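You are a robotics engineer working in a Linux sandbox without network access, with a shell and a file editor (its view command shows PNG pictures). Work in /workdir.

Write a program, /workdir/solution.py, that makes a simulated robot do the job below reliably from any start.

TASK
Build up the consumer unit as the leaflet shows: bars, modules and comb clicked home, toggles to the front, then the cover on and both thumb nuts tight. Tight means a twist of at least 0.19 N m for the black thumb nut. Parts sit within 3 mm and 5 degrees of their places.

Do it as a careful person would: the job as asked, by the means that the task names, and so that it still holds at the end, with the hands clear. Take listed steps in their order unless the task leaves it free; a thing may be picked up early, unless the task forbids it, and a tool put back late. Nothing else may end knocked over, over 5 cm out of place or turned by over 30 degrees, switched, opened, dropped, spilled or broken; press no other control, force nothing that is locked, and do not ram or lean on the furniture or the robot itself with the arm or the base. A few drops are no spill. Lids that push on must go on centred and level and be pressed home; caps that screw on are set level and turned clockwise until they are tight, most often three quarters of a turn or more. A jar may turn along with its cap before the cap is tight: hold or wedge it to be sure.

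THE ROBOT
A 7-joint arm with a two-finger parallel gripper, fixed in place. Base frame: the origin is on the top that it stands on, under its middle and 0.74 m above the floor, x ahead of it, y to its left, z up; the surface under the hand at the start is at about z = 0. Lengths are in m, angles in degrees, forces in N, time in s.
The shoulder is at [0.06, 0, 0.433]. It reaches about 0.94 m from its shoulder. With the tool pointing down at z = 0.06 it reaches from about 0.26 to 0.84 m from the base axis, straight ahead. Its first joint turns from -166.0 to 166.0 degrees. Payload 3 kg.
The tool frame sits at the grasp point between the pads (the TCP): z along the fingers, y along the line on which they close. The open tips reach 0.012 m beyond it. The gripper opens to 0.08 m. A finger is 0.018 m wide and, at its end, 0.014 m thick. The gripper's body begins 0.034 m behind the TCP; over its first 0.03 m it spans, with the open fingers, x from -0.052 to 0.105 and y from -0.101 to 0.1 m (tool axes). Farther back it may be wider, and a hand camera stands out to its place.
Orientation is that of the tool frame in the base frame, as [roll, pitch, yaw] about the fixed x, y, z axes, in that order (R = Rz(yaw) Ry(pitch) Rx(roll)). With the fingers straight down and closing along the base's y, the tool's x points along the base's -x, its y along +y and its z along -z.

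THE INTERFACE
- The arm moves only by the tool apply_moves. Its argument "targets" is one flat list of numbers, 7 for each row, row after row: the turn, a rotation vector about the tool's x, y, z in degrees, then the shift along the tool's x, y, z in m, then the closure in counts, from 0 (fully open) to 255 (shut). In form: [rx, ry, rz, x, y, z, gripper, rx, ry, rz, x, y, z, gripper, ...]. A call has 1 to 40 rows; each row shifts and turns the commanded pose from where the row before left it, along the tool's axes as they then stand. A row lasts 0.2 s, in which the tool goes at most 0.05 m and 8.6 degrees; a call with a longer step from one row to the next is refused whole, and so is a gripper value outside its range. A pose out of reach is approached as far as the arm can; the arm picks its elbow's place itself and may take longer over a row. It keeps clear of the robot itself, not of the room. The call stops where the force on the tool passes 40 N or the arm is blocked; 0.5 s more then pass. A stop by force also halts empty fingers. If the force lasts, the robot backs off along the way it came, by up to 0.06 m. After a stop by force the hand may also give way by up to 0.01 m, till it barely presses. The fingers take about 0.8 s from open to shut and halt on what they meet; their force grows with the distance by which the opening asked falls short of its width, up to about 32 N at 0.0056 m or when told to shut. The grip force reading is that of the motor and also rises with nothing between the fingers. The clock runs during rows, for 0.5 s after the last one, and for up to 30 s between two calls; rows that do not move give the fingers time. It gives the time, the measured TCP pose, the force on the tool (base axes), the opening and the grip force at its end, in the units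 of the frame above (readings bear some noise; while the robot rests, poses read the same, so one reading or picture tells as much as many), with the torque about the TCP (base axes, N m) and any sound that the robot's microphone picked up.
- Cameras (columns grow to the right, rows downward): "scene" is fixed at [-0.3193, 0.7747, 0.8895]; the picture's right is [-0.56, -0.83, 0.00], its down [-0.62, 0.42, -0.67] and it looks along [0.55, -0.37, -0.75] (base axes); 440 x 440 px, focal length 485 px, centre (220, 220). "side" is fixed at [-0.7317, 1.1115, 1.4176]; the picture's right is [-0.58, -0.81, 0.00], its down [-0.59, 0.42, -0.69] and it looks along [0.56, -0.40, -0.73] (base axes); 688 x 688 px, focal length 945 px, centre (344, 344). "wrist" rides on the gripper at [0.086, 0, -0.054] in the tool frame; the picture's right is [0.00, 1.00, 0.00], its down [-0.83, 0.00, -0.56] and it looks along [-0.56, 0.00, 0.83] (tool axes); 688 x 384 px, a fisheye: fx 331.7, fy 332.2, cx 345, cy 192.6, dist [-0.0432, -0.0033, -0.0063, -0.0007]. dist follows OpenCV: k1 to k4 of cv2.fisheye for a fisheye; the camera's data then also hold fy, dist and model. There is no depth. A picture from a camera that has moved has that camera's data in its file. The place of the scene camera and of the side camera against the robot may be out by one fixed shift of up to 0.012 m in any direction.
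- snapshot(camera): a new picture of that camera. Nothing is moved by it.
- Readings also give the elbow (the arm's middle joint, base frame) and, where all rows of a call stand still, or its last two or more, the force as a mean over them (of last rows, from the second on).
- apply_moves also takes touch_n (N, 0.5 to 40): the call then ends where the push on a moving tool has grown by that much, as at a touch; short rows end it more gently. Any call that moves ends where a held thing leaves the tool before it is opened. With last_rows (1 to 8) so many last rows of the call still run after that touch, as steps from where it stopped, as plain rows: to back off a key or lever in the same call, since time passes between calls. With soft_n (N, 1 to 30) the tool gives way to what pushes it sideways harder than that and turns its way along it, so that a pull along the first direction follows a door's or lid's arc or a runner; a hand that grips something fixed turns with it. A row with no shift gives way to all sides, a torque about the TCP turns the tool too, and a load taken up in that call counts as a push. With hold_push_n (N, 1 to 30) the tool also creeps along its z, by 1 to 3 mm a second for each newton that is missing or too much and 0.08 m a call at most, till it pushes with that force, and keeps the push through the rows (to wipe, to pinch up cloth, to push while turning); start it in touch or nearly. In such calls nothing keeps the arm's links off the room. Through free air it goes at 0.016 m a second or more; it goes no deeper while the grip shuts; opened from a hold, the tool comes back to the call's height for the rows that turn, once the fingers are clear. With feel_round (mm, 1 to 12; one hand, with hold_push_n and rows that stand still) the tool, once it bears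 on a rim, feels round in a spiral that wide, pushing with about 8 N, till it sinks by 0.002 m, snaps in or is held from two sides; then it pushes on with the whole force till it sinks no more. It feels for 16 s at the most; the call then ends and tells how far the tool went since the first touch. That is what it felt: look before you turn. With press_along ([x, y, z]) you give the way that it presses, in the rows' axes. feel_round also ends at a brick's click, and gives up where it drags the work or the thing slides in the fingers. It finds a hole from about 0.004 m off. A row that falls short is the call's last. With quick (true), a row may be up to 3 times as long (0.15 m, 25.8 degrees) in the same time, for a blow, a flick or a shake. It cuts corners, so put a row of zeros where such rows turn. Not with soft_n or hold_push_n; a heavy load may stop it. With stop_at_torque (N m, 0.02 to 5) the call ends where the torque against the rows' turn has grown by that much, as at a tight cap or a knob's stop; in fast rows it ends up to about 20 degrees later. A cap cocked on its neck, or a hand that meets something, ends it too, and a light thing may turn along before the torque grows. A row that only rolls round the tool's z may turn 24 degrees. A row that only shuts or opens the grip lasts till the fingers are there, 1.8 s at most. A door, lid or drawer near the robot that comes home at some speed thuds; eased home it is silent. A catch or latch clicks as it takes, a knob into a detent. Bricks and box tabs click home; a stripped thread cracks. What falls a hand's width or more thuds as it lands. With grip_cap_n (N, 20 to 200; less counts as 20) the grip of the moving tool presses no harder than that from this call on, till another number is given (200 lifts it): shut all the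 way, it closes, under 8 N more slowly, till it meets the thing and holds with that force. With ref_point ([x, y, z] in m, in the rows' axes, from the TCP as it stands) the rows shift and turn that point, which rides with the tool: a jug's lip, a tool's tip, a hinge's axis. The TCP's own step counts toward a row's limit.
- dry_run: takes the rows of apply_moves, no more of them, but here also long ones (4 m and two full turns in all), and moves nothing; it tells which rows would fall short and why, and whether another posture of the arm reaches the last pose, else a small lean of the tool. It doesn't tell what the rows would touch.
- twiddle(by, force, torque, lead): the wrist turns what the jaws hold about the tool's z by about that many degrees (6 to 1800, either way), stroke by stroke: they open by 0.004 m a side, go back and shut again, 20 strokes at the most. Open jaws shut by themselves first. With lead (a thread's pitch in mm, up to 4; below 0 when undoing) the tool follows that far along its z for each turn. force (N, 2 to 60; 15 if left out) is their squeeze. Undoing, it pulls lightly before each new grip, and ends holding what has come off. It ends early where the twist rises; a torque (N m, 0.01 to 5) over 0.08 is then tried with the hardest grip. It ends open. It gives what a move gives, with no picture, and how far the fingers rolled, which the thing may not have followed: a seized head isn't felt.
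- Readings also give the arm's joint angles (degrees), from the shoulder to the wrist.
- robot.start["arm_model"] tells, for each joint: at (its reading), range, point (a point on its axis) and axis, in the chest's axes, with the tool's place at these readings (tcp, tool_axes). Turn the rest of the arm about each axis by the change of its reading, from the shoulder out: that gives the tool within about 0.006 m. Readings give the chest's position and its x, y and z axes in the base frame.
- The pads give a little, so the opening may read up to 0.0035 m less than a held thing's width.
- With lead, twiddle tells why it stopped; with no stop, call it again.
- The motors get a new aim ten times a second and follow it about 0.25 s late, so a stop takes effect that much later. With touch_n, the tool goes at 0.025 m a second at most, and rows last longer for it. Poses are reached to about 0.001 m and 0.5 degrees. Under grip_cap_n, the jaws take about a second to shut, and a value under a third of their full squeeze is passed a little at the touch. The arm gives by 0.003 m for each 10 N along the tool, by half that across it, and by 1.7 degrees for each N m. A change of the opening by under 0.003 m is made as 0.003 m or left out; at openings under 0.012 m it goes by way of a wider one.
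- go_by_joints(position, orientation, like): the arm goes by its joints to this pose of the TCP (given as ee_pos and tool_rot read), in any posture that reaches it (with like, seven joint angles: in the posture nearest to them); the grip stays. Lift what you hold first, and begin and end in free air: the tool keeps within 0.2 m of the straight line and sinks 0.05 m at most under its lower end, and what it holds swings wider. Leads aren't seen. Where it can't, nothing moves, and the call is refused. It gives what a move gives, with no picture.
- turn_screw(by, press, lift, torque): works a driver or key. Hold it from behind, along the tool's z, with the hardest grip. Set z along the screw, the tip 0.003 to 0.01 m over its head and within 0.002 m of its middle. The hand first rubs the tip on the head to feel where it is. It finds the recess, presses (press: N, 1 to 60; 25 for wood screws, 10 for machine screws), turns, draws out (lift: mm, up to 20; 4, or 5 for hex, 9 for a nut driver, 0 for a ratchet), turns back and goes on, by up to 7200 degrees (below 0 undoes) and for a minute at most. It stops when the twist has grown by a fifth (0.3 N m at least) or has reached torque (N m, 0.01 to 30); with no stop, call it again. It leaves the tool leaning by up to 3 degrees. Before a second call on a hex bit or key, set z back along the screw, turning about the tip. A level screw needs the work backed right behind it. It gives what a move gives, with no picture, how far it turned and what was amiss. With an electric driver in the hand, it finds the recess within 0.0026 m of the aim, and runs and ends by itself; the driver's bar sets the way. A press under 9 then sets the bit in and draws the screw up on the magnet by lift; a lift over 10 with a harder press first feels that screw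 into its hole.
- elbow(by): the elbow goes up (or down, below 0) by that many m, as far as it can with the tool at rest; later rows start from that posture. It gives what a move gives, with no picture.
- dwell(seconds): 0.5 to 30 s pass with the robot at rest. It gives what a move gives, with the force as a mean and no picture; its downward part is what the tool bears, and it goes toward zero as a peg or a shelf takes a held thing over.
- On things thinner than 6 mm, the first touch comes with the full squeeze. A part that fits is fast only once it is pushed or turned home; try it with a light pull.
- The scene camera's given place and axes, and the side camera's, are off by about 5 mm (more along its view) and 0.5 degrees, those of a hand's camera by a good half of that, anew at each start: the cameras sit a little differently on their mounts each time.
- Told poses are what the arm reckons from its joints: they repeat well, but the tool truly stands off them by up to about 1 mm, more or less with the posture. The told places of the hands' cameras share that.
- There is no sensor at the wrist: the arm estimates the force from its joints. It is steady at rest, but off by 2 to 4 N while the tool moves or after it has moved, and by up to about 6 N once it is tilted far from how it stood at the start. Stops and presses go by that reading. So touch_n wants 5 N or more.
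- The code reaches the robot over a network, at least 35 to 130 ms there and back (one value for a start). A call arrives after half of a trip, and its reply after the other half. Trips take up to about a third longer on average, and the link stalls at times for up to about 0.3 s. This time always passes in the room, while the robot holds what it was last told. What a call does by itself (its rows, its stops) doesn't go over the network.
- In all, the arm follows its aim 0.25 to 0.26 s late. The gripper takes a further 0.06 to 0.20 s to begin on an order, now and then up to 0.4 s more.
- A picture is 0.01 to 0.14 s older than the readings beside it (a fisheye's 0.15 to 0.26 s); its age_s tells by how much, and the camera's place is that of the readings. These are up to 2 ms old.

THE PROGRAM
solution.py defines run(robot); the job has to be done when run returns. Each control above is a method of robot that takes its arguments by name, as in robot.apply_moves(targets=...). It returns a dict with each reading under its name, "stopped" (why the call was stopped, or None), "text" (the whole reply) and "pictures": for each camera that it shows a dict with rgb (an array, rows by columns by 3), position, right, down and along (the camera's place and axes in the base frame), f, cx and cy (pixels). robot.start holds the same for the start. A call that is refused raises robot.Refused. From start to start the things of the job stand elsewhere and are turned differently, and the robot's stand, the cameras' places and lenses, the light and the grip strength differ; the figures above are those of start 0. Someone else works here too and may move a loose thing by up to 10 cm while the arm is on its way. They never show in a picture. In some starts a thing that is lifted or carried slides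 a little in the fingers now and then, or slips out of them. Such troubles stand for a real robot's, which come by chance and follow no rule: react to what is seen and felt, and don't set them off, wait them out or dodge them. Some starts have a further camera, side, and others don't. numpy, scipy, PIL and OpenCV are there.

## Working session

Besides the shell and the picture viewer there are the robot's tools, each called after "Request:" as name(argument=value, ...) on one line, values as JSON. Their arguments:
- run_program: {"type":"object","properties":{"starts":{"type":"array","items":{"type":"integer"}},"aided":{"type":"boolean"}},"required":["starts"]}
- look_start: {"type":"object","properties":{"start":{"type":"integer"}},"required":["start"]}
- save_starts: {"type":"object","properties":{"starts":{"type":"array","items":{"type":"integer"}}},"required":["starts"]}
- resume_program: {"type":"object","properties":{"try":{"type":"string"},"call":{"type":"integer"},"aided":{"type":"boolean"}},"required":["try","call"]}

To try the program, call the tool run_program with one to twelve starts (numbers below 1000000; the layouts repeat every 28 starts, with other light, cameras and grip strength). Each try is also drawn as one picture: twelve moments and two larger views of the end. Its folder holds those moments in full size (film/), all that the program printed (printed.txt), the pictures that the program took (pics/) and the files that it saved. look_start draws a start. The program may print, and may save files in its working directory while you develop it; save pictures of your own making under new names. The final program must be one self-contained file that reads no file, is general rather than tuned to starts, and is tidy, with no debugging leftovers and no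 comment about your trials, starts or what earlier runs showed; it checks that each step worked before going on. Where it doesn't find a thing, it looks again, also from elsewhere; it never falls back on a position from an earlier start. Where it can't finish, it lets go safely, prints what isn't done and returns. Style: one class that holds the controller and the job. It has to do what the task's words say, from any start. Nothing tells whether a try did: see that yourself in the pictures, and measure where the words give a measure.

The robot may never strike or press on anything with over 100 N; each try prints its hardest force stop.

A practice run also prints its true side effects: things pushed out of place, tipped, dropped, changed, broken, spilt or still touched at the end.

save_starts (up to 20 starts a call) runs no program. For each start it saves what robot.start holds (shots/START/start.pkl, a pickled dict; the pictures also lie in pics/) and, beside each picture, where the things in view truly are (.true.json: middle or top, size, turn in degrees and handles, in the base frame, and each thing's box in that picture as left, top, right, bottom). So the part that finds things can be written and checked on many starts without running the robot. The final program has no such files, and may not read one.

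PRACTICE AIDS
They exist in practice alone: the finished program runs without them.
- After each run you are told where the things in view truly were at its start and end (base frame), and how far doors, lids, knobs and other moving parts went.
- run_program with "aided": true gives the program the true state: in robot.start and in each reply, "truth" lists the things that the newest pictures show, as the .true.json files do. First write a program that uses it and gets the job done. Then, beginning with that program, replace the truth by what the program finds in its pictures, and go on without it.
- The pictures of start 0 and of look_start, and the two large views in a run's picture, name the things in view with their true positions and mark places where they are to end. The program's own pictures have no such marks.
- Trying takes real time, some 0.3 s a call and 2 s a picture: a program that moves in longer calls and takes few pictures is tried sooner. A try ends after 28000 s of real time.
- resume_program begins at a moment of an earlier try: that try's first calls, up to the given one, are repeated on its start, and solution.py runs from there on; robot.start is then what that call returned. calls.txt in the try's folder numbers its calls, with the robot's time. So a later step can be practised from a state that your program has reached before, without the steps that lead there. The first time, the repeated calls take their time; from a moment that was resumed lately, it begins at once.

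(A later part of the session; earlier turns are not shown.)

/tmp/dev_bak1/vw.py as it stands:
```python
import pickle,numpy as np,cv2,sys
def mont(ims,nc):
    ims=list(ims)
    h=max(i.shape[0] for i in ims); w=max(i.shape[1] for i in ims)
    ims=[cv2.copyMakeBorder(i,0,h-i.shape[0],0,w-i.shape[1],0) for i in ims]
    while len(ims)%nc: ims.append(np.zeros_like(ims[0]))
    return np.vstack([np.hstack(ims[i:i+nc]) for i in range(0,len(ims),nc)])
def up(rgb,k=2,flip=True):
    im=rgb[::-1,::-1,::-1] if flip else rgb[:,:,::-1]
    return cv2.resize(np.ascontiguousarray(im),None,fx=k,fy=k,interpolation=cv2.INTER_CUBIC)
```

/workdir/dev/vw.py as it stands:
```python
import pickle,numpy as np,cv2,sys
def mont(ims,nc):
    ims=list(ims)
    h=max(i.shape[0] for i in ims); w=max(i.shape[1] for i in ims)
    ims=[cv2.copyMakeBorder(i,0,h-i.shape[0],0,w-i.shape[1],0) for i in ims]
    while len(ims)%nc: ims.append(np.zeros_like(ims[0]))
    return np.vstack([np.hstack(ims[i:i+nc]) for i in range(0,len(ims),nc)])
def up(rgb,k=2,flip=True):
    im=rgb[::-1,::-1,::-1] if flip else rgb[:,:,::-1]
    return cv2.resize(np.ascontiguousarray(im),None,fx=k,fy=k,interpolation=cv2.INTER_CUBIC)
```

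```bash
cd /workdir && sed -n 1,400p dev/p5_job.py
```

```text
class Stuck(RuntimeError):
    """The hand does not get to a pose."""


class Blocked(RuntimeError):
    """No grip on a thing is free."""


class Job:
    """Controls the arm and does the job.  A step that fails raises RuntimeError and is tried anew."""

    def __init__(self, robot):
        self.robot, self.reading, self.closure = robot, robot.start, 0
        self.wood, self.mount, self.overview = None, np.eye(4), []
        names = sorted(["unit", "leaflet"] + [name for name, _ in STEPS], key=list(KINDS).index)
        self.things = [Record(name=name, kind=KINDS[name], shape=KINDS[name].shape, rest=KINDS[name].rests[0],
                              T=None, known=False, views=[], in_hand=None) for name in names]
        self.unit, self.held, self.looks = self.things[0], None, {}
        self.aim, self.misses = None, []

    # ------------------------------------------------------------ moving

    @property
    def tool(self):
        angles = Rotation.from_euler("xyz", self.reading["tool_rot"], degrees=True)
        return pose(self.reading["ee_pos"], angles.as_matrix())

    @property
    def gap(self):
        return self.reading["finger_gap"]

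    def send(self, rows, **options):
        """Runs the rows; tells whether all of them ran."""
        for i in range(0, len(rows), 40):
            self.reading = self.robot.apply_moves(targets=np.ravel(rows[i:i + 40]).tolist(), **options)
            self.check_hold()
            if self.reading["stopped"] or any(key.startswith("out of reach") for key in self.reading):
                note("   stopped:", (self.reading["stopped"] or str([v for k, v in self.reading.items() if "reach" in k]))[:110], self.reading["wrist_force"]) if "as was asked" not in str(self.reading["stopped"]) else 0  #DBG
                return False
        return True

    def still(self, count):
        return [[0] * 6 + [self.closure]] * count

    def check_hold(self):
        if self.held:
            self.held.T = self.tool @ self.held.in_hand
            if self.gap < self.held.width - 0.006:
                thing, self.held = self.held, None
                thing.rest, thing.known = ASKEW, False
                raise RuntimeError(f"the {thing.name} is no longer in the hand")

    def follow(self, poses, step=0.04, **options):
        """Goes along the poses, and makes up for what the arm lags or gives at the end."""
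        for poses in (poses, poses[-1:]):
            ran = self.send(rows_along([self.tool] + poses, self.closure, step) + self.still(2), **options)
            distance, angle = difference(self.tool, poses[-1])
            if not ran or distance < 0.0025 and angle < 1.5 or distance > 0.03:
                break
        if distance > 0.005 or angle > 3:
            raise Stuck(f"the hand stopped {distance * 1000:.0f} mm and {angle:.0f} degrees short")

    def set_gap(self, gap):
        self.closure = closure_for(gap)
        self.send(self.still(1))

    def bodies(self, *without):
        return [(STAND, np.eye(4))] + [(thing.shape, thing.T) for thing in self.things if thing.known
                                       and not any(thing is other for other in without + (self.held,))]

    def loose_things(self):
        return [thing for thing in self.things if thing.kind.grips and thing.known]

    def load(self, gap=None):
        """What moves with the tool, as (shape, pose in the tool frame)."""
        hand = [(hand_shape(round(self.gap if gap is None else gap, 3)), np.eye(4))]
        return hand + [(self.held.shape, self.held.in_hand)] if self.held else hand

    def route(self, goal):
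        """The lowest clear way to a pose, as a list of legs."""
        start, load, bodies = self.tool, self.load(), self.bodies()
        needed = min(room(load, T, bodies, 0.015) for T in (start, goal)) - 0.002
        near = norm((goal - start)[:2, 3]) < 0.05 and difference(start, goal)[1] < 30
        for extra in [None] * int(near) + [0.0, 0.07, 0.14, 0.22]:
            if extra is None:
                legs = [line(start, goal)]
            else:
                a, b = (lifted(load, T, TRAVEL_HEIGHT + extra) for T in (start, goal))
                over = [eased(T) for T in arc(a, b)]
                legs = [list(leg) for leg in np.array_split(over, len(over) // 16 + 1)]
                legs[0] = line(start, a) + line(a, eased(a)) + legs[0]
                if not alike_poses(over[-1], goal, 0.001, 1):
                    legs.append(line(over[-1], b) + line(b, goal))
            if all(room(load, T, bodies, 0.015) >= needed for leg in legs for T in leg):
                return legs
        raise Stuck("there is no clear way for the hand")

    def raise_elbow(self):
        """Brings the elbow back on top; left alone it swings out sideways as the arm turns."""
        side = turn(bearing(wrist_at(self.tool))) @ Y
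        if abs((self.reading["elbow"] - SHOULDER) @ side) > 0.035:
            self.reading = self.robot.elbow(by=0.3)
            self.check_hold()

    def move(self, goal):
        """Goes to a pose through free air."""
        self.raise_elbow()
        for leg in self.route(goal):
            self.follow(leg)
            self.raise_elbow()

    def can_follow(self, poses):
        rows = rows_along([self.tool] + poses, self.closure, 0.2, 45)
        reply = self.robot.dry_run(targets=np.ravel(rows[:40]).tolist())
        note("   dry:", reply["text"][:300].replace("\n", " | ")) if reply.get("would fall short") else 0  #DBG
        return not reply.get("would fall short")

    def rise(self, height):
        """Goes up out of the things to a height, as far as the arm can."""
        if self.tool[2, 3] < 0.13:
            way = self.way_out(self.tool, self.load(), self.bodies(), 0) or [shifted(self.tool, 0.1 * UP)]
            self.send(rows_along([self.tool] + way, self.closure, 0.02))
        top = eased(shifted(self.tool, max(0, height - self.tool[2, 3]) * UP))
        self.send(rows_along([self.tool, top], self.closure, 0.025))

    def straighten_arm(self):
        """Brings the arm back to its plain posture when the elbow or the wrist has wound up."""
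        for radius, height, by_joints in ((0.45, 0.25, False), (0.45, 0.38, True), (0.55, 0.45, True)):
            joints = self.reading["joint angles"]
            if abs(joints[2]) < 60 and abs(joints[4]) < 90:
                return
            self.rise(0.17)
            _, azimuth, _, heading, _, _ = to_polar(self.tool)
            azimuth, heading = np.clip(azimuth, -80, 80), np.clip(heading, -90, 180)
            T = from_polar(radius, azimuth, height, heading)
            note("straightening", joints, self.reading["joint angles"], flat(self.tool))  #DBG
            with suppress(Stuck):
                self.move(T)
            if by_joints:
                with suppress(self.robot.Refused):
                    self.reading = self.robot.go_by_joints(
                        position=T[:3, 3].tolist(), like=[azimuth, -10, 0, 140, 0, 50, -heading],
                        orientation=Rotation.from_matrix(T[:3, :3]).as_euler("xyz", degrees=True).tolist())
                self.check_hold()
            note("straightened", self.reading["joint angles"], self.reading["stopped"])  #DBG

    # ------------------------------------------------------------ seeing

    def photograph(self):
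        picture = self.robot.snapshot(camera="wrist")["pictures"]["wrist"]
        return picture, [(hand_shape(round(self.gap + 0.002, 3)), self.tool)]

    def look(self):
        picture, hand = self.photograph()
        return make_view(picture, self.wood, self.mount, hand)

    def survey(self):
        """Pictures of the whole table."""
        shots = []
        for azimuth, heading in SURVEY:
            self.straighten_arm()
            self.move(from_polar(0.47, azimuth, 0.36, heading))
            shots.append(self.photograph())
        self.wood = table_colour([picture for picture, _ in shots])
        self.overview = [make_view(picture, self.wood, self.mount, hand) for picture, hand in shots]
        return self.overview

    def look_round(self, place):
        """Pictures of the table round a place, from three sides."""
        radius, azimuth = to_polar(pose(place))[:2]
        views = []
        for heading in (-90, 0, 90) if radius > 0.35 else (-90, 90, 170):
            aim = place - 0.07 * turn(azimuth + heading) @ X
            reach, turned = to_polar(pose(aim))[:2]
            self.straighten_arm()
            self.move(from_polar(np.clip(reach, 0.37, 0.62), np.clip(turned, -100, 100), 0.31, heading))
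            views.append(self.look())
        return views

    def search(self, thing, views, region, fallen):
        """The best match for a thing in a region, as (merit, pose, rest)."""
        key = thing.name, len(thing.shape.paint)
        if key not in self.looks:
            self.looks[key] = make_looks(thing.shape)
        looks, others, fits = self.looks[key], self.bodies(thing), [(0, None, None)]
        for rests in [thing.kind.rests, [ASKEW]][:1 + bool(thing.kind.grips)] if fallen else [[thing.rest]]:
            level, found, tried = rests[0] is not ASKEW, [], []
            for view in views:
                hide(view, others, not level)
            for rest in rests:
                poses = likely_poses(looks, thing.kind.key, views, region, rest.T) if level or fallen else []
                starts = [thing.T] if thing.T is not None and rest is thing.rest else []
                if not level:
                    starts += [T for _, T, _ in fits[1:]]
                elif len(thing.kind.turns) == 1:
                    starts += [spun(T, 180, middle(thing.shape, T)) for _, T in poses[:1]]
                poses += [climb(looks, T, views, 0.003, level) for T in starts]
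                found += [(score, T, rest) for score, T in poses]
            found.sort(key=lambda f: -f[0])
            for score, T, rest in found:
                if score > 0.6 * found[0][0] and not any(alike(thing, T, other, 0.004, 8) for other in tried):
                    tried.append(T)
                    T, quality = settle(thing.shape, T, views, others, (5, 5, 0, 0, 0, 4) if level else (6, 6, 6, 8, 8, 8))
                    if not level:
                        gap = room([(thing.shape, np.eye(4))], T, others)
                        quality *= 0.9 / (1 + (gap / (0.008 if gap > 0 else 0.003)) ** 2)
                    fits.append((quality * np.sqrt(score), T, rest))
        note("  search", thing.name, [(round(float(f[0]), 2), flat(f[1]), round(np.degrees(np.arccos(min(1, f[1][2, 2])))), f[2].rank) for f in sorted(fits[1:], key=lambda f: -f[0])[:3]])  #DBG
        return max(fits, key=lambda f: f[0])

    def locate(self, thing, views, reach=None, fallen=False, sure=SURE):
        """Updates a thing's pose if the views show it, within reach of where it was or anywhere."""
        region = TABLE if reach is None else middle(thing.shape, thing.T)[:2] + [[-reach], [reach]]
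        merit, T, rest = self.search(thing, views, region, fallen)
        thing.known = merit > sure
        if thing.known:
            if thing.name == "thumb nut":
                T[:3, :3] = upright(T[:3, 2]).T
            if thing is self.unit:
                T = max(T, spun(T, 180, T[:3, 3]),
                        key=lambda U: paint_share(views, PAINT["label"], apply(U, LABEL)).mean())
            thing.T, thing.rest = T, rest
        return thing.known

    def find_again(self, thing):
        """Looks for a thing in any pose: round its last place, then on the whole table and closer up."""
        for attempt in range(2):
            if attempt or thing.T is None:
                merit, T, rest = self.search(thing, self.survey(), TABLE, True)
                if not merit:
                    break
                thing.T, thing.rest = T, rest
            thing.known = False
            views = self.look_round(middle(thing.shape, thing.T))
            if self.locate(thing, views, 0.2, fallen=True):
                thing.views = views
                return self.check_neighbours(thing, views)
        raise RuntimeError(f"the {thing.name} is nowhere to be seen")

    def check_neighbours(self, thing, views):
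        """Looks for those of a thing's neighbours that no longer show in their places."""
        for other in self.loose_things():
            if other is not thing and norm(middle(other.shape, other.T) - middle(thing.shape, thing.T)) < 0.15:
                match, visible = colour_match(other.shape, other.T, views, self.bodies(other))
                if visible > 0.6 and match < 0.15:
                    note("  neighbour gone", other.name, round(match, 2), round(visible, 2))  #DBG
                    with suppress(RuntimeError):
                        self.find_again(other)

    def find_everything(self):
        """Finds the things, and learns from the unit how the camera sits on its mount."""
        views = self.survey()
        for thing in self.things[:3]:
            self.locate(thing, views)
        if not self.unit.known:
            self.find_again(self.unit)
        close = []
        for x, y, heading in ROUND_THE_UNIT:
            T = self.unit.T @ tool_down([x, y, 0.16], heading)
            if within_reach(T) and room(self.load(), T, self.bodies()) > 0.015:
                self.straighten_arm()
                with suppress(Stuck):
                    self.move(T)
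                close.append(self.look())
        self.unit.T, support = fit_edges(self.unit.shape, self.unit.T, close, self.bodies(self.unit),
                                         (10, 10, 0, 0, 0, 3), (7, 5, 3, 2, 1.5, 1, 0.8), calibrate=True)
        if support < 0.25:
            raise RuntimeError("the unit does not match its pictures")
        self.mount = inv(close[0].told) @ close[0].T
        note("mount", six(self.mount), "unit", flat(self.unit.T), round(support, 2), len(close))  #DBG
        for view in self.overview:
            view.T, view.masks = view.told @ self.mount, {}
        for thing in self.things[1:]:
            self.locate(thing, self.overview + close)

    def review(self, thing):
        """Takes a close look at a thing and its neighbours; tells whether it is still there."""
        view, fallen = self.look(), bool(thing.views)
        if not self.locate(thing, [view] + thing.views, 0.06, fallen, SURE if fallen else 2 * SURE):
            return False
        self.check_neighbours(thing, [view])
        return True

    # ------------------------------------------------------------ planning

    def way_out(self, T, load, bodies, sideways):
        """A clear way from a pose up into free air that first goes at least so far sideways."""
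        groups = [([part], group, room([part], T, group, margin, False) - 0.001)
                  for part in load for group, margin in ((bodies[:1], 0.012), (bodies[1:], 0.003))]
        starts = [] if sideways else [0.02 * UP, -0.02 * T[:3, 2], 0.02 * (X + UP)]
        starts += [length * turn(angle) @ outward(T) + 0.003 * UP
                   for length in (0.03, 0.06, 0.09) if length >= sideways for angle in (0, 45, -45, 90, -90)]
        lift = max(0.06, 0.11 - T[2, 3])
        for first, spread in product(starts, (0.6, 0) if stretch(shifted(T, lift * UP)) < 0.25 else (0, 0.6)):
            near = shifted(T, first)
            far = shifted(near, (lift - first[2]) * (UP + spread * outward(T)))
            way = [near, far, eased(lifted(load, far, TRAVEL_HEIGHT))]
            poses = (P for A, B in zip([T] + way, way) for P in line(A, B, 0.01))
            if all(map(within_reach, way)) and all(room(part, P, group, needed, False) >= needed
                                                   for P in poses for part, group, needed in groups):
                return way
        return None

    def seat_for(self, thing, goal, grip):
        """The thing's pose in the unit that suits a grip best, with its cost, if the hand fits there."""
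        options = []
        for angle in thing.kind.turns:
            seat = goal @ pose(axes=turn(angle))
            T = seat @ grip
            cost = (1 - np.cos(np.radians(bearing(-T[:2, 0]) - thing.kind.heading))) / 2
            options.append((cost, seat))
        for cost, seat in sorted(options, key=lambda o: o[0]):
            T = self.unit.T @ seat @ grip
            if within_reach(T, 8) and within_reach(shifted(T, 0.1 * UP), 8):
                return cost, seat
        return np.inf, None

    def free_spots(self, thing):
        """Places with bare table round them, the nearest to the thing first."""
        size = norm(np.ptp(thing.shape.bounds, axis=0)[:2]) / 2
        spots = np.array([turn(a) @ X * r for a in range(-75, 90, 6) for r in (0.38, 0.44, 0.5, 0.56)])
        ring = np.array([turn(a) @ X * r * (size + 0.03) for a in range(0, 360, 30) for r in (0.4, 1)])
        for view in self.overview:
            view.open = view.colours
        bare = paint_share(self.overview, PAINT["wood"], spots[:, None] + ring).mean(1)
        bodies = self.bodies(thing)
        cost = norm(spots - middle(thing.shape, thing.T), axis=1) + 1 - np.minimum(bare, 0.7)
        for spot in spots[np.argsort(cost)]:
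            if all(gap_to_shape(shape, apply(inv(T), [spot + 0.01 * UP]), 1.0) > size + 0.04 for shape, T in bodies):
                yield spot

    def rests_for(self, thing, grip, width, clear=0.001):
        """The ways in which a thing can be put down with the hand so clear of the table, the best first."""
        hand = hand_shape(round(width + 0.012, 3))
        return [rest for rest in thing.kind.rests if can_grip(rest.T @ grip) and lowest(hand, rest.T @ grip) > clear]

    def misgivings(self, T):
        """A cost for a tool pose that is like those at which a step has failed."""
        return sum(3 * (T[:3, 2] @ miss[:3, 2] > 0.97) + (T[:3, 0] @ miss[:3, 0] > 0.8)
                   for miss in self.misses if norm((T - miss)[:3, 3]) < 0.015)

    def stage_for(self, thing, grip, width, spots, clear=0.001):
        """A pose on the table, with room round it, for a thing in this grip; and its rest."""
        load, bodies = self.load(width + 0.012)[:1], self.bodies(thing)
        for rest, spot in product(self.rests_for(thing, grip, width, clear), spots):
            stages = [pose(spot, self.unit.T[:3, :3] @ turn(angle)) @ rest.T
                      for angle in (0, 45, -45, 90, -90, 135, -135, 180)]
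            for stage in sorted(stages, key=lambda S: -round(S[:3, 2] @ outward(S), 1)):
                T = stage @ grip
                if (within_reach(T, 15, 0.04) and not strained(T) and abs(bearing(wrist_at(T))) < 80
                        and not self.misgivings(T) and room(load, T, bodies, 0.01, False) >= 0.01):
                    return stage, rest
        return None, None

    def grip_options(self, thing, goal):
        """The grips on a thing that are within reach, as (cost, tool pose, width, seat), the best first."""
        options, hand, stand = [], self.load(0.04)[0][0], self.bodies()[:1]
        for grip in thing.kind.grips:
            T = thing.T @ grip.T
            if not (can_grip(T) and within_reach(T)):
                continue
            pad = np.abs(T[2, :3]) @ [0.009, 0, 0.007]
            rises = np.arange(max(0, 0.002 - lowest(hand, T)), pad + 0.002, 0.003)
            costs = [60 * (rise - clearance(hand, shifted(T, rise * UP), stand, 0.006)) for rise in rises]
            if not costs:
                continue
            rise = rises[np.argmin(costs)]
            seats = grip.seats and rise < 0.001 and goal is not None
            cost, seat = self.seat_for(thing, goal, grip.T) if seats else (0, None)
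            T = shifted(T, rise * UP)
            if seat is None:
                rests = self.rests_for(thing, inv(thing.T) @ T, grip.width)
                cost = 5 + 3 * rests[0].rank if rests else np.inf
            _, _, _, heading, *lean = to_polar(T)
            cost += min(costs) + grip.cost + norm(lean) / 30 + abs(heading - 45) / 400 + abs(T[2, 1])
            cost += 40 * max(0, 0.29 - stretch(T)) + 20 * max(0, stretch(T) - 0.69)
            cost += 8 * strained(T) + self.misgivings(T)
            cost -= self.aim is not None and alike_poses(T, self.aim, 0.008, 4)
            options.append((cost, T, grip.width, seat))
        return sorted((option for option in options if option[0] < np.inf), key=lambda option: option[0])

    def opening_for(self, thing, T, width, margin):
        """An opening with which the hand fits round a thing at T, if there is one."""
        stand, *others = self.bodies(thing)
        for gap in (width + 0.016, width + 0.005 + margin):
            hand = self.load(gap)
            if (room(hand, T, others, margin, False) >= margin and room(hand, T, [(thing.shape, thing.T)]) > 0.0005
                    and room(hand, shifted(T, 0.012 * X), [stand]) > 0):
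                return gap
        return None

    def plans(self, thing, goal):
        """Ways to take a thing: so that it can be fitted at the goal, or else put down in a better place."""
        options, spots = self.grip_options(thing, goal), None
        for margin, (cost, T, width, seat) in product((0.003, 0.0005), options):
            gap, in_hand, stage, rest = self.opening_for(thing, T, width, margin), inv(T) @ thing.T, None, None
            if gap and seat is None:
                spots = spots or list(islice(self.free_spots(thing), 6))
                stage, rest = self.stage_for(thing, inv(in_hand), width, spots)
            if not gap or seat is None and stage is None:
```

```bash
cd /workdir && sed -n 400,760p dev/p5_job.py; cat dev/dbg.py dev/build.py dev/ed.py
```

```text
            if not gap or seat is None and stage is None:
                continue
            for sideways in (0, 0.03, 0.09):
                down = self.way_out(T, self.load(gap), self.bodies(), sideways)
                up = down and self.way_out(T, self.load(width) + [(thing.shape, in_hand)], self.bodies(thing), sideways)
                if not up:
                    break
                yield Record(cost=cost, T=T, gap=gap, width=width, seat=seat, stage=stage, rest=rest,
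                             top=down[2], above=down[1], way_down=[down[1], down[0], T], way_up=up)

    def plan(self, thing, goal):
        """The best way to take a thing that the arm can follow, if there is one."""
        for plan in islice(self.plans(thing, goal), 60):
            near = alike_poses(self.tool, plan.above, 0.04, 30)
            way_in = [] if near else arc(self.tool, plan.top)[::-3][::-1]
            if self.can_follow(way_in + plan.way_down + plan.way_up):
                note("  plan", thing.name, round(plan.cost, 2), to_polar(plan.T).round(2), round(plan.gap, 3), "seat" if plan.stage is None else flat(plan.stage), (plan.way_down[-2] - plan.T)[:3, 3] * 1e3, (plan.way_up[0] - plan.T)[:3, 3] * 1e3)  #DBG
                return plan
        return None

    # ------------------------------------------------------------ handling

    def approach(self, thing, goal):
        """Brings the open hand over a thing and takes a close look; gives the plan for taking it."""
        above = None
        for _ in range(7):
            plan = self.plan(thing, goal)
            if plan is None:
                raise Blocked(f"the hand cannot get at the {thing.name}")
            self.aim = plan.T
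            if above is not None and alike_poses(above, plan.above, 0.012, 16):
                return plan
            self.closure, above = closure_for(plan.gap), plan.above
            if not alike_poses(self.tool, above, 0.04, 30):
                self.move(plan.top)
            self.follow([above])
            if not self.review(thing):
                self.find_again(thing)
                above = None
        raise RuntimeError(f"the {thing.name} does not stay in sight")

    def grasp(self, thing, goal):
        plan = self.approach(thing, goal)
        self.set_gap(plan.gap)
        self.follow(plan.way_down, 0.015, touch_n=12)
        self.set_gap(0)
        if abs(self.gap - plan.width) > 0.004:
            raise RuntimeError(f"the fingers closed to {self.gap * 1000:.0f} mm on the {thing.name}")
        thing.in_hand, thing.width, self.held = inv(self.tool) @ thing.T, self.gap, thing
        thing.in_hand[1, 3], thing.views, self.aim = (inv(plan.T) @ thing.T)[1, 3], [], None
        return plan

    def take(self, thing, goal):
        plan = self.grasp(thing, goal)
        self.follow(plan.way_up, 0.025)
        self.straighten_arm()
        return plan

    def fit_in_hand(self, view):
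        """Measures how the held thing sits between the pads; it may have slid or swung there."""
        thing, tool, bodies = self.held, self.tool, self.bodies()
        starts = [pose([x, 0, z], turn(a, Y)) for x, z, a in product((0, -0.008, 0.008), (0, 0.008), (0, -15, 15, -30, 30))]
        fits = []
        for start in starts:
            T, quality = settle(thing.shape, tool @ start @ thing.in_hand, [view], bodies, (4, 0.5, 4, 1, 6, 1), tool)
            fits.append((T, quality - 0.05 * bool(fits)))
            if fits[0][1] > 0.5:
                break
        thing.T, quality = max(fits, key=lambda fit: fit[1])
        note("   in hand", six(thing.in_hand @ inv(inv(tool) @ thing.T)), round(quality, 2), round(fits[0][1], 2) if len(fits) > 1 else "")  #DBG
        thing.in_hand = inv(tool) @ thing.T

    def let_go(self):
        """Takes the push off, opens the fingers and lifts them clear."""
        give = 0.0003 * self.reading["wrist_force"][2]
        if give > 0.002:
            self.send(rows_along([self.tool, shifted(self.tool, (give - 0.001) * UP)], self.closure))
        self.held = None
        self.set_gap(self.gap + 0.012)
        self.follow([shifted(self.tool, 0.05 * UP)], 0.025)

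    def put_down(self, stage, rest):
        """Stands the held thing on the table, to be taken anew."""
        thing = self.held
        self.aim = stage @ inv(thing.in_hand)
        self.move(shifted(self.aim, 0.03 * UP))
        self.fit_in_hand(self.look())
        T = stage @ inv(thing.in_hand)
        T = lifted(self.load(), T if alike_poses(T, self.aim, 0.02, 15) else self.aim, 0)
        self.follow([shifted(T, 0.01 * UP)], 0.015)
        self.send(rows_along([self.tool, shifted(T, -0.002 * UP)], self.closure, 0.002), touch_n=6)
        self.let_go()
        thing.T, thing.rest, self.aim = stage, rest, None

    def set_aside(self, thing):
        """Moves a thing to a place with room round it."""
        plan = self.take(thing, None)
        self.put_down(plan.stage, plan.rest)

    def make_room(self, thing):
        """Sets aside the nearest neighbour of a thing that can be taken."""
        def distance(other):
            return clearance(thing.shape, thing.T, [(other.shape, other.T)], 0.1)

        loose = [other for other in self.loose_things() if other is not thing and distance(other) < 0.1]
        for other in sorted(loose, key=distance):
            if self.plan(other, None):
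                return self.set_aside(other)

    def bring_out_nuts(self):
        """Sets aside the nuts that could not be taken from above with the cover on."""
        cover = next(thing for thing in self.things if thing.name == "cover")
        for nut in [thing for thing in self.loose_things() if thing.name == "thumb nut"]:
            on_table, cover.T = cover.T, self.unit.T @ place_of(STEPS[-3])
            later = self.plan(nut, place_of(STEPS[-1]))
            cover.T = on_table
            if (later is None or later.seat is None) and self.plan(nut, None):
                self.set_aside(nut)

    def fetch(self, thing, goal):
        """Takes a thing so that it can be fitted; gives its pose in the unit."""
        for _ in range(4):
            plan = self.take(thing, goal)
            if plan.seat is not None:
                return plan.seat
            self.put_down(plan.stage, plan.rest)
        raise RuntimeError(f"no grip suits the {thing.name}")

    def unit_near(self, view, seat, part):
        """The unit's pose as this view shows it round a seat, free of the arm's own errors."""
        frame = pose(apply(self.unit.T, seat[:3, 3]))
        return fit_edges(self.unit.shape, self.unit.T, [view], self.bodies(self.unit) + part,
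                         (1, 1, 0.7, 0.15, 0.15, 0.3), (2, 1.2, 0.8), frame)[0]

    def come_over(self, seat):
        """Brings the held thing high over its seat, and makes sure of the unit's place."""
        thing, unit = self.held, self.unit
        for _ in range(3):
            self.move(unit.T @ shifted(seat, UP * (thing.kind.hover + 0.06)) @ inv(thing.in_hand))
            view = self.look()
            self.fit_in_hand(view)
            others = self.bodies(unit) + [(thing.shape, thing.T)]
            T, quality = settle(unit.shape, unit.T, [view], others, (3, 3, 0, 0, 0, 1))
            note("   unit", six(inv(unit.T) @ T), round(quality, 2))  #DBG
            if quality > 0.35:
                unit.T = T
                return
            self.find_again(unit)
        raise RuntimeError("the unit does not match its pictures")

    def line_up(self, seat):
        """Brings the held thing right over its seat; gives the seat's pose as last seen."""
        self.come_over(seat)
        thing, seen, share = self.held, self.unit.T, 1
        hover, foot = shifted(seat, thing.kind.hover * UP), thing.shape.corners[thing.shape.corners[:, 2] < 0.001]
        for _ in range(6):
            goal = seen @ hover @ inv(thing.in_hand)
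            if goal[2, 2] > -np.cos(np.radians(15)) or room(self.load()[:1], shifted(goal, -thing.kind.hover * UP), self.bodies()) < 0:
                raise RuntimeError(f"the {thing.name} has slid too far in the fingers")
            self.follow([between(self.tool, goal, share)], 0.015)
            view = self.look()
            self.fit_in_hand(view)
            seen = self.unit_near(view, seat, [(thing.shape, thing.T)])
            error = inv(seen @ hover) @ thing.T
            miss = np.abs(apply(error, foot) - foot)[:, :2].max()
            note("   error", six(error), round(miss * 1000, 2), "unit", six(inv(self.unit.T) @ seen))  #DBG
            if miss < thing.kind.play:
                break
            share = 0.7 if miss < 0.002 else 1
        return seen @ seat

    def lower(self, target, force, beyond=0.003, step=0.002):
        """Lowers the held thing till it bears with this force; gives its height over the target."""
        end = shifted(self.tool, -((self.held.T - target)[2, 3] + beyond) * UP)
        self.send(rows_along([self.tool, end], self.closure, step), touch_n=force)
        note("   lowered", six(inv(target) @ self.held.T), self.reading["wrist_force"], self.reading.get("heard"))  #DBG
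        return (self.held.T - target)[2, 3]

    def clicked(self):
        return any(sound in str(self.reading.get("heard")) for sound in ("snap", "click"))

    def press(self, target):
        """Presses on the held thing, harder and harder; tells whether it clicked."""
        if not self.clicked():
            self.lower(target, 26, 0.008, 0.001)
        for feel in ({}, dict(feel_round=2)):
            if not self.clicked():
                self.send(self.still(8), hold_push_n=30, **feel)
                note("   pressed", feel, flat(self.tool), self.reading["wrist_force"], self.reading.get("heard"))  #DBG
        return self.clicked()

    def click_in(self, seat):
        """Presses the held thing home."""
        for _ in range(3):
            target = self.line_up(seat)
            if self.lower(target, 8) > 0.007:
                self.send(self.still(6), hold_push_n=8, feel_round=2)
                note("   felt", six(inv(target) @ self.held.T), self.reading["stopped"])  #DBG
            if (self.held.T - target)[2, 3] < 0.007 and self.press(target):
                return self.let_go()
            self.follow([shifted(self.tool, 0.03 * UP)], 0.01)
        raise RuntimeError(f"the {self.held.name} does not click home")

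    def put_cover_on(self, seat):
        for _ in range(3):
            target = self.line_up(seat)
            if self.lower(target, 6) > 0.004:
                self.send(self.still(8), hold_push_n=10, feel_round=4)
                note("   felt", six(inv(target) @ self.held.T), self.reading["stopped"])  #DBG
            if self.lower(target, 8) < 0.004:
                return self.let_go()
            self.follow([shifted(self.tool, 0.04 * UP)], 0.01)
        raise RuntimeError("the cover does not go over its studs")

    def screw_on(self, seat):
        """Pushes and turns the held nut down its stud till it cannot fall off, and tightens it."""
        for _ in range(3):
            target = self.line_up(seat)
            self.lower(target, 6)
            self.send(self.still(6), hold_push_n=8, feel_round=3)
            note("   felt", six(inv(target) @ self.held.T), self.reading["stopped"], self.reading["wrist_force"])  #DBG
            roll = np.clip(to_polar(self.tool)[3] + 110, 0, 200)
            self.send([[0, 0, roll / 25, 0, 0, 0, self.closure]] * 25, hold_push_n=6)
            note("   rolled", roll, six(inv(target) @ self.held.T), self.reading["stopped"], self.reading["wrist_force"])  #DBG
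            if (self.held.T - target)[2, 3] < 0.009:
                return self.tighten(target)
            self.follow([shifted(self.tool, 0.03 * UP)], 0.01)
        raise RuntimeError("the thumb nut does not go onto its stud")

    def tighten(self, target):
        """Turns the nut between the fingers till the twist has risen twice in a row."""
        self.held, stops = None, 0
        self.set_gap(self.gap + 0.014)
        for _ in range(8):
            self.follow(arc(self.tool, tool_down(target[:3, 3] + 0.017 * UP, bearing(outward(target)) + 90)), 0.01)
            self.reading = self.robot.twiddle(by=900, force=30, torque=TIGHT, lead=1.0)
            note("   twiddle", self.reading["stopped"], self.reading["fingers rolled"], (self.tool - target)[:3, 3] * 1e3, to_polar(self.tool)[3:], self.gap, self.reading["joint angles"])  #DBG
            if self.gap < 0.02:
                break
            self.closure = closure_for(self.gap)
            stops = stops + 1 if "torque" in str(self.reading["stopped"]) else 0
            if stops == 2:
                return self.follow([shifted(self.tool, 0.05 * UP)], 0.025)
        raise RuntimeError("the thumb nut does not get tight")

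    def finish_in_place(self, thing, seat):
        """Presses home or tightens a thing that already sits in its place."""
        self.grasp(thing, seat)
        if thing.name == "thumb nut":
            return self.tighten(self.unit.T @ seat)
        if thing.name != "cover":
            self.press(self.unit.T @ seat)
        self.let_go()

    def check_seated(self, thing, seat):
        """Makes sure that a part sits in its place; from then on it counts as a part of the unit."""
        view = self.look()
        seen = self.unit_near(view, seat, [(thing.shape, self.unit.T @ seat)])
        others = self.bodies(thing, self.unit) + [(self.unit.shape, seen)]
        thing.T, quality = settle(thing.shape, seen @ seat, [view], others, (3, 3, 3, 3, 3, 3))
        note("   seated", six(inv(seen @ seat) @ thing.T), round(quality, 2))  #DBG
        if quality < 0.25 or not alike(thing, thing.T, seen @ seat, 0.003, 5):
            raise RuntimeError(f"the {thing.name} does not sit in its place")
        self.unit.shape = joined(self.unit.shape, thing.shape, seat[:3, 3])
        self.things = [other for other in self.things if other is not thing]

    # ------------------------------------------------------------ the job

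    def back_off(self):
        """Gets the hand out of whatever it was doing; what it holds goes back on the table."""
        if not self.held:
            self.set_gap(min(0.08, self.gap + 0.012))
        self.rise(0.17)
        self.straighten_arm()
        if self.held:
            thing = self.held
            self.fit_in_hand(self.look())
            spots = list(islice(self.free_spots(thing), 12))
            stage, rest = self.stage_for(thing, inv(thing.in_hand), thing.width, spots, -0.008)
            if stage is None:
                raise RuntimeError(f"there is no place for the {thing.name}")
            self.put_down(stage, rest)

    def leave(self):
        """Ends with an empty hand, clear of everything."""
        with suppress(RuntimeError):
            self.back_off()
        if self.held:
            down = rows_along([self.tool, shifted(self.tool, -self.tool[2, 3] * UP)], self.closure, 0.01)
            with suppress(RuntimeError):
                self.send(down, touch_n=6)
                self.let_go()
        self.rise(0.25)

    def seat_under(self, thing, goal):
        """The thing's pose in the unit, if it sits at its goal already."""
        slack = 0.004 * UP if thing.name == "thumb nut" else 0
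        seats = (goal @ pose(axes=turn(angle)) for angle in thing.kind.turns)
        return next((seat for seat in seats
                     if alike_poses(thing.T, shifted(self.unit.T @ seat, slack), 0.003 + norm(slack), 10)), None)

    def fit(self, step):
        name, goal = step[0], place_of(step)
        install = {"cover": self.put_cover_on, "thumb nut": self.screw_on}.get(name, self.click_in)
        thing = min((thing for thing in self.things if thing.name == name),
                    key=lambda t: abs(stretch(tool_down(t.T[:3, 3], 0)) - 0.5) if t.known else np.inf)
        trouble = None
        for attempt in range(7):
            note("==", step, attempt, self.reading["time_s"], self.reading["joint angles"]); checkpoint(self)  #DBG
            try:
                if trouble:
                    self.back_off()
                self.straighten_arm()
                if trouble or not thing.known:
                    self.find_again(thing)
                seat = self.seat_under(thing, goal)
                if seat is not None:
                    self.finish_in_place(thing, seat)
                else:
                    if isinstance(trouble, Blocked) and not self.plan(thing, goal):
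                        self.make_room(thing)
                    if name == "cover" and attempt < 3:
                        self.bring_out_nuts()
                    seat = self.fetch(thing, goal)
                    install(seat)
                return self.check_seated(thing, seat)
            except RuntimeError as error:
                trouble = error
                if self.aim is not None:
                    self.misses, self.aim = self.misses + [self.aim], None
                print(f"Setback: {trouble}.")
                note("SETBACK", trouble)  #DBG
        raise RuntimeError(f"the {name} could not be fitted")

    def run(self):
        steps = list(STEPS)
        try:
            self.find_everything()
            while steps:
                self.fit(steps[0])
                steps.pop(0)
        except (RuntimeError, self.robot.Refused) as trouble:
            print(f"Stopped: {trouble}. Not fitted: {', '.join(name for name, _ in steps)}.")
            note("STOPPED", trouble)  #DBG
        else:
            print("The consumer unit is built up.")
        self.leave()


def run(robot):
    Job(robot).run()


# ---- development harness
import pickle, time, traceback, os
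np.set_printoptions(precision=2, suppress=True, linewidth=170)
_notes = []
def note(*a):
    _notes.append(' '.join(str(x) for x in a))
    if os.environ.get('ECHO'): print(_notes[-1])
def six(T): return np.r_[T[:3, 3] * 1e3, rotation_vector(T[:3, :3])].round(2)
def flat(T): return (int(round(T[0, 3] * 1e3)), int(round(T[1, 3] * 1e3)), int(round(T[2, 3] * 1e3)), int(round(bearing(T[:2, 0]))))
_states = []
def checkpoint(job):
    _states.append(dict(call=len(job.robot.log), mount=job.mount, wood=job.wood, closure=job.closure,
        known=[t.known for t in job.things],
        things=[(t.name, None if t.T is None else t.T.copy(), [r is t.rest for r in t.kind.rests + [ASKEW]].index(True)) for t in job.things]))
    note('   call', len(job.robot.log), 'cpu', round(time.process_time()))
class Proxy:
    def __init__(s, robot): s._r = robot; s.start = robot.start; s.Refused = robot.Refused; s.log = []
    def __getattr__(s, name):
        def f(**k):
            try: r = getattr(s._r, name)(**k)
            except s.Refused as e:
                s.log.append((name, k, e.args)); note('REFUSED', name, e); raise
            s.log.append((name, k, r))
            if name == 'snapshot': note('   [pic', sum(n == 'snapshot' for n, _, _ in s.log) - 1, ']')
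            elif r.get('heard'): note('   heard', r['heard'])
            return r
        return f
def run(robot):
    p = Proxy(robot)
    try: Job(p).run()
    except Exception:
        note(traceback.format_exc()); print(traceback.format_exc()[-600:])
    finally:
        if not os.environ.get('ECHO'):
            open('notes.txt', 'w').write('\n'.join(_notes) + '\n')
            pickle.dump(dict(start=robot.start, log=p.log, states=_states), open('rec.pkl', 'wb'))
            print('time', p.log[-1][2].get('time_s') if isinstance(p.log[-1][2], dict) else None, 'calls', len(p.log), 'cpu', round(time.process_time()))
import sys,re
D='/workdir/dev/'
parts=[open(D+f).read().strip('\n') for f in ('p1_geo.py','p2_vis.py','p2b_find.py','p3_path.py','p4_kinds.py','p5_job.py')]
src='\n\n\n'.join(parts)+'\n'
dev=src+open(D+'dbg.py').read()
open(D+'devsol.py','w').write(dev)
if 'final' in sys.argv: dev=''.join(l for l in src.splitlines(True) if '#DBG' not in l)
open('/workdir/solution.py','w').write(dev)
compile(dev,'s','exec'); print(len(dev.splitlines()),'lines')
def sub(f,a,b):
    p='/workdir/dev/'+f; s=open(p).read()
    assert s.count(a)==1,(f,s.count(a),a[:60]); open(p,'w').write(s.replace(a,b))
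def method(name,text,f='p5_job.py'):
    import re
    p='/workdir/dev/'+f; s=open(p).read()
    m=re.search(r'^    def '+name+r'\(.*?(?=^    def |^    @|^    # -----|^def |\Z)',s,re.S|re.M); assert m,name
    tail='\n\n\n' if s[m.end():].startswith('def ') else '\n\n'
    open(p,'w').write(s[:m.start()]+(text.strip('\n')+tail if text.strip() else '')+s[m.end():])
def func(f,name,text):
    import re
    p='/workdir/dev/'+f; s=open(p).read()
    m=re.search(r'^def '+name+r'\(.*?(?=^[A-Za-z#@]|\Z)',s[:],re.S|re.M)
    m=re.search(r'^def '+name+r'\(.*?\n(?=^[A-Za-z#@]|\Z)',s,re.S|re.M); assert m,name
    open(p,'w').write(s[:m.start()]+(text.strip('\n')+'\n\n\n' if text.strip() else '')+s[m.end():])
```

```bash
cd /workdir && cat runs/027_start41/printed.txt; grep -n "blank" runs/027_start41/notes.txt | head -20; tail -50 runs/027_start41/notes.txt; tail -15 runs/027_start35/calls.txt; cat dev/tool.py
```

```text
Setback: there is no clear way for the hand.
Setback: the hand cannot get at the blank module.
Setback: the hand cannot get at the blank module.
Setback: the hand cannot get at the blank module.
Setback: the hand cannot get at the blank module.
Setback: the hand cannot get at the blank module.
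Setback: the hand cannot get at the blank module.
Stopped: the blank module could not be fitted. Not fitted: blank module, comb, cover, thumb nut, thumb nut.
time 719.7 calls 361 cpu 129
32:  search blank module [(0.32, (547, 155, 0, -91), 0, 0), (0.31, (540, 157, 0, -93), 0, 0), (0.31, (552, 155, 0, -89), 0, 0)]
247:== ('blank module', (100, 0, 25)) 0 489.3 [39.8, 14.8, -1.6, 160.9, -1.6, 3.9, -52.7]
249:  plan blank module 6.93 [  0.54  16.61   0.03 161.98   9.28  28.53] 0.033 (499, -254, 0, -132) [20.  0. 20.] [28.75  8.57  3.  ]
251:== ('blank module', (100, 0, 25)) 1 489.3 [39.8, 14.8, -1.6, 160.9, -1.6, 3.9, -52.7]
256:  search blank module [(0.41, (532, 215, 9, -42), 90, 1), (0.39, (532, 150, 9, 102), 90, 1), (0.36, (539, 158, 0, 92), 0, 0)]
257:SETBACK the hand cannot get at the blank module
258:== ('blank module', (100, 0, 25)) 2 510.9 [34.8, 4.7, -25.1, 132.7, 2.9, 43.1, -92.0]
263:  search blank module [(0.42, (530, 216, 9, -34), 90, 1), (0.41, (531, 216, 9, -38), 90, 1), (0.39, (634, 219, 9, 110), 90, 1)]
264:SETBACK the hand cannot get at the blank module
265:== ('blank module', (100, 0, 25)) 3 538.0 [47.0, 4.4, -33.8, 133.7, 3.6, 43.1, -92.6]
270:  search blank module [(0.43, (532, 216, 9, -38), 90, 1), (0.42, (530, 216, 9, -33), 90, 1), (0.4, (533, 216, 9, 35), 90, 1)]
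271:SETBACK the hand cannot get at the blank module
272:== ('blank module', (100, 0, 25)) 4 571.8 [54.2, 4.6, -40.8, 133.8, 4.2, 42.6, -92.9]
277:  search blank module [(0.42, (531, 216, 9, -33), 90, 1), (0.38, (542, 159, 0, -87), 0, 0), (0.38, (634, 219, 9, 119), 90, 1)]
278:SETBACK the hand cannot get at the blank module
279:== ('blank module', (100, 0, 25)) 5 610.4 [52.4, 4.4, -39.1, 133.8, 4.4, 42.9, -93.2]
284:  search blank module [(0.44, (531, 216, 9, -30), 90, 1), (0.4, (490, 190, 9, 112), 90, 1), (0.38, (634, 219, 9, 103), 90, 1)]
285:SETBACK the hand cannot get at the blank module
286:== ('blank module', (100, 0, 25)) 6 644.0 [64.6, 5.9, -51.2, 133.4, 6.6, 43.3, -95.0]
291:  search blank module [(0.43, (531, 216, 9, -30), 90, 1), (0.41, (490, 189, 9, -21), 90, 1), (0.39, (634, 219, 9, 89), 90, 1)]
   call 289 cpu 62
  plan blank module 6.93 [  0.54  16.61   0.03 161.98   9.28  28.53] 0.033 (499, -254, 0, -132) [20.  0. 20.] [28.75  8.57  3.  ]
SETBACK there is no clear way for the hand
== ('blank module', (100, 0, 25)) 1 489.3 [39.8, 14.8, -1.6, 160.9, -1.6, 3.9, -52.7]
   call 290 cpu 62
   [pic 70 ]
   [pic 71 ]
   [pic 72 ]
  search blank module [(0.41, (532, 215, 9, -42), 90, 1), (0.39, (532, 150, 9, 102), 90, 1), (0.36, (539, 158, 0, 92), 0, 0)]
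SETBACK the hand cannot get at the blank module
== ('blank module', (100, 0, 25)) 2 510.9 [34.8, 4.7, -25.1, 132.7, 2.9, 43.1, -92.0]
   call 299 cpu 71
   [pic 73 ]
   [pic 74 ]
   [pic 75 ]
  search blank module [(0.42, (530, 216, 9, -34), 90, 1), (0.41, (531, 216, 9, -38), 90, 1), (0.39, (634, 219, 9, 110), 90, 1)]
SETBACK the hand cannot get at the blank module
== ('blank module', (100, 0, 25)) 3 538.0 [47.0, 4.4, -33.8, 133.7, 3.6, 43.1, -92.6]
   call 308 cpu 90
   [pic 76 ]
   [pic 77 ]
   [pic 78 ]
  search blank module [(0.43, (532, 216, 9, -38), 90, 1), (0.42, (530, 216, 9, -33), 90, 1), (0.4, (533, 216, 9, 35), 90, 1)]
SETBACK the hand cannot get at the blank module
== ('blank module', (100, 0, 25)) 4 571.8 [54.2, 4.6, -40.8, 133.8, 4.2, 42.6, -92.9]
   call 317 cpu 99
   [pic 79 ]
   [pic 80 ]
   [pic 81 ]
  search blank module [(0.42, (531, 216, 9, -33), 90, 1), (0.38, (542, 159, 0, -87), 0, 0), (0.38, (634, 219, 9, 119), 90, 1)]
SETBACK the hand cannot get at the blank module
== ('blank module', (100, 0, 25)) 5 610.4 [52.4, 4.4, -39.1, 133.8, 4.4, 42.9, -93.2]
   call 327 cpu 109
   [pic 82 ]
   [pic 83 ]
   [pic 84 ]
  search blank module [(0.44, (531, 216, 9, -30), 90, 1), (0.4, (490, 190, 9, 112), 90, 1), (0.38, (634, 219, 9, 103), 90, 1)]
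SETBACK the hand cannot get at the blank module
== ('blank module', (100, 0, 25)) 6 644.0 [64.6, 5.9, -51.2, 133.4, 6.6, 43.3, -95.0]
   call 338 cpu 119
   [pic 85 ]
   [pic 86 ]
   [pic 87 ]
  search blank module [(0.43, (531, 216, 9, -30), 90, 1), (0.41, (490, 189, 9, -21), 90, 1), (0.39, (634, 219, 9, 89), 90, 1)]
SETBACK the hand cannot get at the blank module
STOPPED the blank module could not be fitted
straightening [74.8, 7.5, -61.5, 133.6, 9.6, 43.4, -97.0] [74.8, 7.5, -61.5, 133.6, 9.6, 43.4, -97.0] (557, 118, 310, -77)
straightened [74.7, 5.0, -60.3, 146.7, 8.5, 31.2, -96.2] None
straightening [74.7, 5.0, -60.3, 146.7, 8.5, 31.2, -96.2] [74.7, 5.0, -60.3, 146.7, 8.5, 31.2, -96.2] (499, 104, 250, -77)
straightened [14.0, -13.0, -0.6, 141.3, -0.2, 51.7, -89.9] None
347 575.4 s apply_moves
348 577.3 s apply_moves
349 578.2 s elbow
350 581.4 s apply_moves
351 582.3 s elbow
352 583.9 s apply_moves
353 584.7 s elbow
354 584.8 s snapshot
355 588.1 s apply_moves
356 588.2 s snapshot
357 591.0 s apply_moves
358 593.9 s apply_moves
359 594.9 s apply_moves
360 596.3 s apply_moves
361 596.3 s snapshot
import os,sys,pickle,glob; os.environ['ECHO']='1'
sys.path.insert(0,'/workdir/dev')
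exec(open('/workdir/dev/devsol.py').read())
from vw import mont,up
def rec(run):
    d=f'/workdir/runs/{run}'; return pickle.load(open(d+'/rec.pkl','rb'))
def toolof(r): return pose(r['ee_pos'],Rotation.from_euler('xyz',r['tool_rot'],degrees=True).as_matrix())
def pics(R):
    out=[]; last=R['start']
    for i,(n,k,r) in enumerate(R['log']):
        if n=='snapshot': out.append(Record(pic=r['pictures']['wrist'],read=last,call=i,truth=r.get('truth')))
        elif isinstance(r,dict) and 'ee_pos' in r and n!='dry_run': last=r
    return out
def viewof(p,wood,mount): return make_view(p.pic,wood,mount,[(hand_shape(round(p.read['finger_gap']+.002,3)),toolof(p.read))])
def overlay(view,bodies,k=2,others=[],col=(255,0,255)):
    im=cv2.resize(np.clip(view.image,0,255).astype(np.uint8),None,fx=k,fy=k,interpolation=cv2.INTER_CUBIC)
    for j,(sh,T) in enumerate(bodies):
        i=visible_edges(view,sh,T,others+[b for m,b in enumerate(bodies) if m!=j])[0]
        for u,v in project(view,apply(T,sh.points[i])): cv2.circle(im,(int((u+.5)*k),int((v+.5)*k)),0 if k<2 else 1,col,-1)
    return im[...,::-1]
def show(ims,nc=2,name='m'): cv2.imwrite(f'/workdir/v/{name}.png',mont(ims,nc))
class Replay:
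    class Refused(Exception): pass
    def __init__(s,R,stop=None): s.start=R['start']; s.log=R['log']; s.i=0; s.stop=stop
    def __getattr__(s,name):
        def f(**k):
            if s.i==s.stop or s.i>=len(s.log): raise KeyboardInterrupt
            n,kk,r=s.log[s.i]; s.i+=1
            if n!=name: print('diverged',s.i,n,name); raise KeyboardInterrupt
            return r
        return f
def restore(R,k):
    """Job as at checkpoint k, fed from the record."""
    st=R['states'][k]; rp=Replay(R); job=Job(Proxy(rp)); job.mount,job.wood,job.closure=st['mount'],st['wood'],st['closure']
    left=list(job.things); job.things=[]
    for name,T,ri in st['things']:
        t=next(t for t in left if t.name==name); left=[x for x in left if x is not t]; t.T=T; t.rest=(t.kind.rests+[ASKEW])[ri]; t.known=st["known"][len(job.things)] if "known" in st else T is not None; job.things.append(t)
    for name,place in STEPS[:len(left)]: job.unit.shape=joined(job.unit.shape,KINDS[name].shape,np.divide(place,1000))
    P=pics(R); job.overview=[viewof(p,job.wood,job.mount) for p in P[:12]]
    rp.i=st['call']; job.robot.log=list(R['log'][:st['call']]); job.reading=[r for n,_,r in R['log'][:st['call']] if n not in('snapshot','dry_run')][-1]
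    return job
def survey015(s):
    L=pickle.load(open(f'/workdir/runs/015_start{s}/log.pkl','rb')); T=pickle.load(open(f'/workdir/runs/015_start{s}/truth.pkl','rb'))
    return [Record(pic=l['pic'],read=l['read']) for l in L],T
def calls(R,a,b):
    for i,(n,k,r) in enumerate(R['log'][a:b],a):
        if n in('snapshot',): continue
        if n=='dry_run': print(i,'dry',r['text'][:200]); continue
        print(i,n[:5],len(k.get('targets',[]))//7,{a:b for a,b in k.items() if a!='targets'} or '',r['time_s'],(toolof(r)[:3,3]*1e3).round(1),to_polar(toolof(r))[3:].round(1),r['wrist_force'],r['finger_gap'],np.round(r['joint angles']).astype(int),(r['stopped'] or '')[:160],{x:r[x] for x in r if 'reach' in x or 'heard' in x} or '')
NAMES={'consumer unit':'unit','white front cover':'cover','blue neutral bar':'neutral bar','green earth bar':'earth bar','orange busbar comb':'comb','black thumb nut':'thumb nut'}
def layout(s):
    import json
    best={}
    for f in glob.glob(f'/workdir/shots/{s}/pics/*.true.json'):
        d=json.load(open(f)); d=d if isinstance(d,list) else d.get('things',d)
        for t in d: best[(t['name'],tuple(t['centre']))]=t
    return list(best.values())
def tpose(t):
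    T=pose([*t['centre'][:2],0],turn(t['yaw']))
    return T@pose([0,-.0075,0]) if 'comb' in t['name'] else T
def truejob(s):
    job=Job(Record(start=dict(ee_pos=[.45,0,.3],tool_rot=[180,0,180],finger_gap=.08)))
    for t in layout(s):
        th=[x for x in job.things if x.name==NAMES.get(t['name'],t['name']) and x.T is None]
        if th: th[0].T=tpose(t); th[0].known=True
    job.things[2].T=job.unit.T@pose([0,.16,0]); job.things[2].T=job.things[2].T@pose(axes=job.things[2].rest.T[:3,:3])
    job.things[2].known=True; job.can_follow=lambda p:True; job.overview=[]
    return job
```

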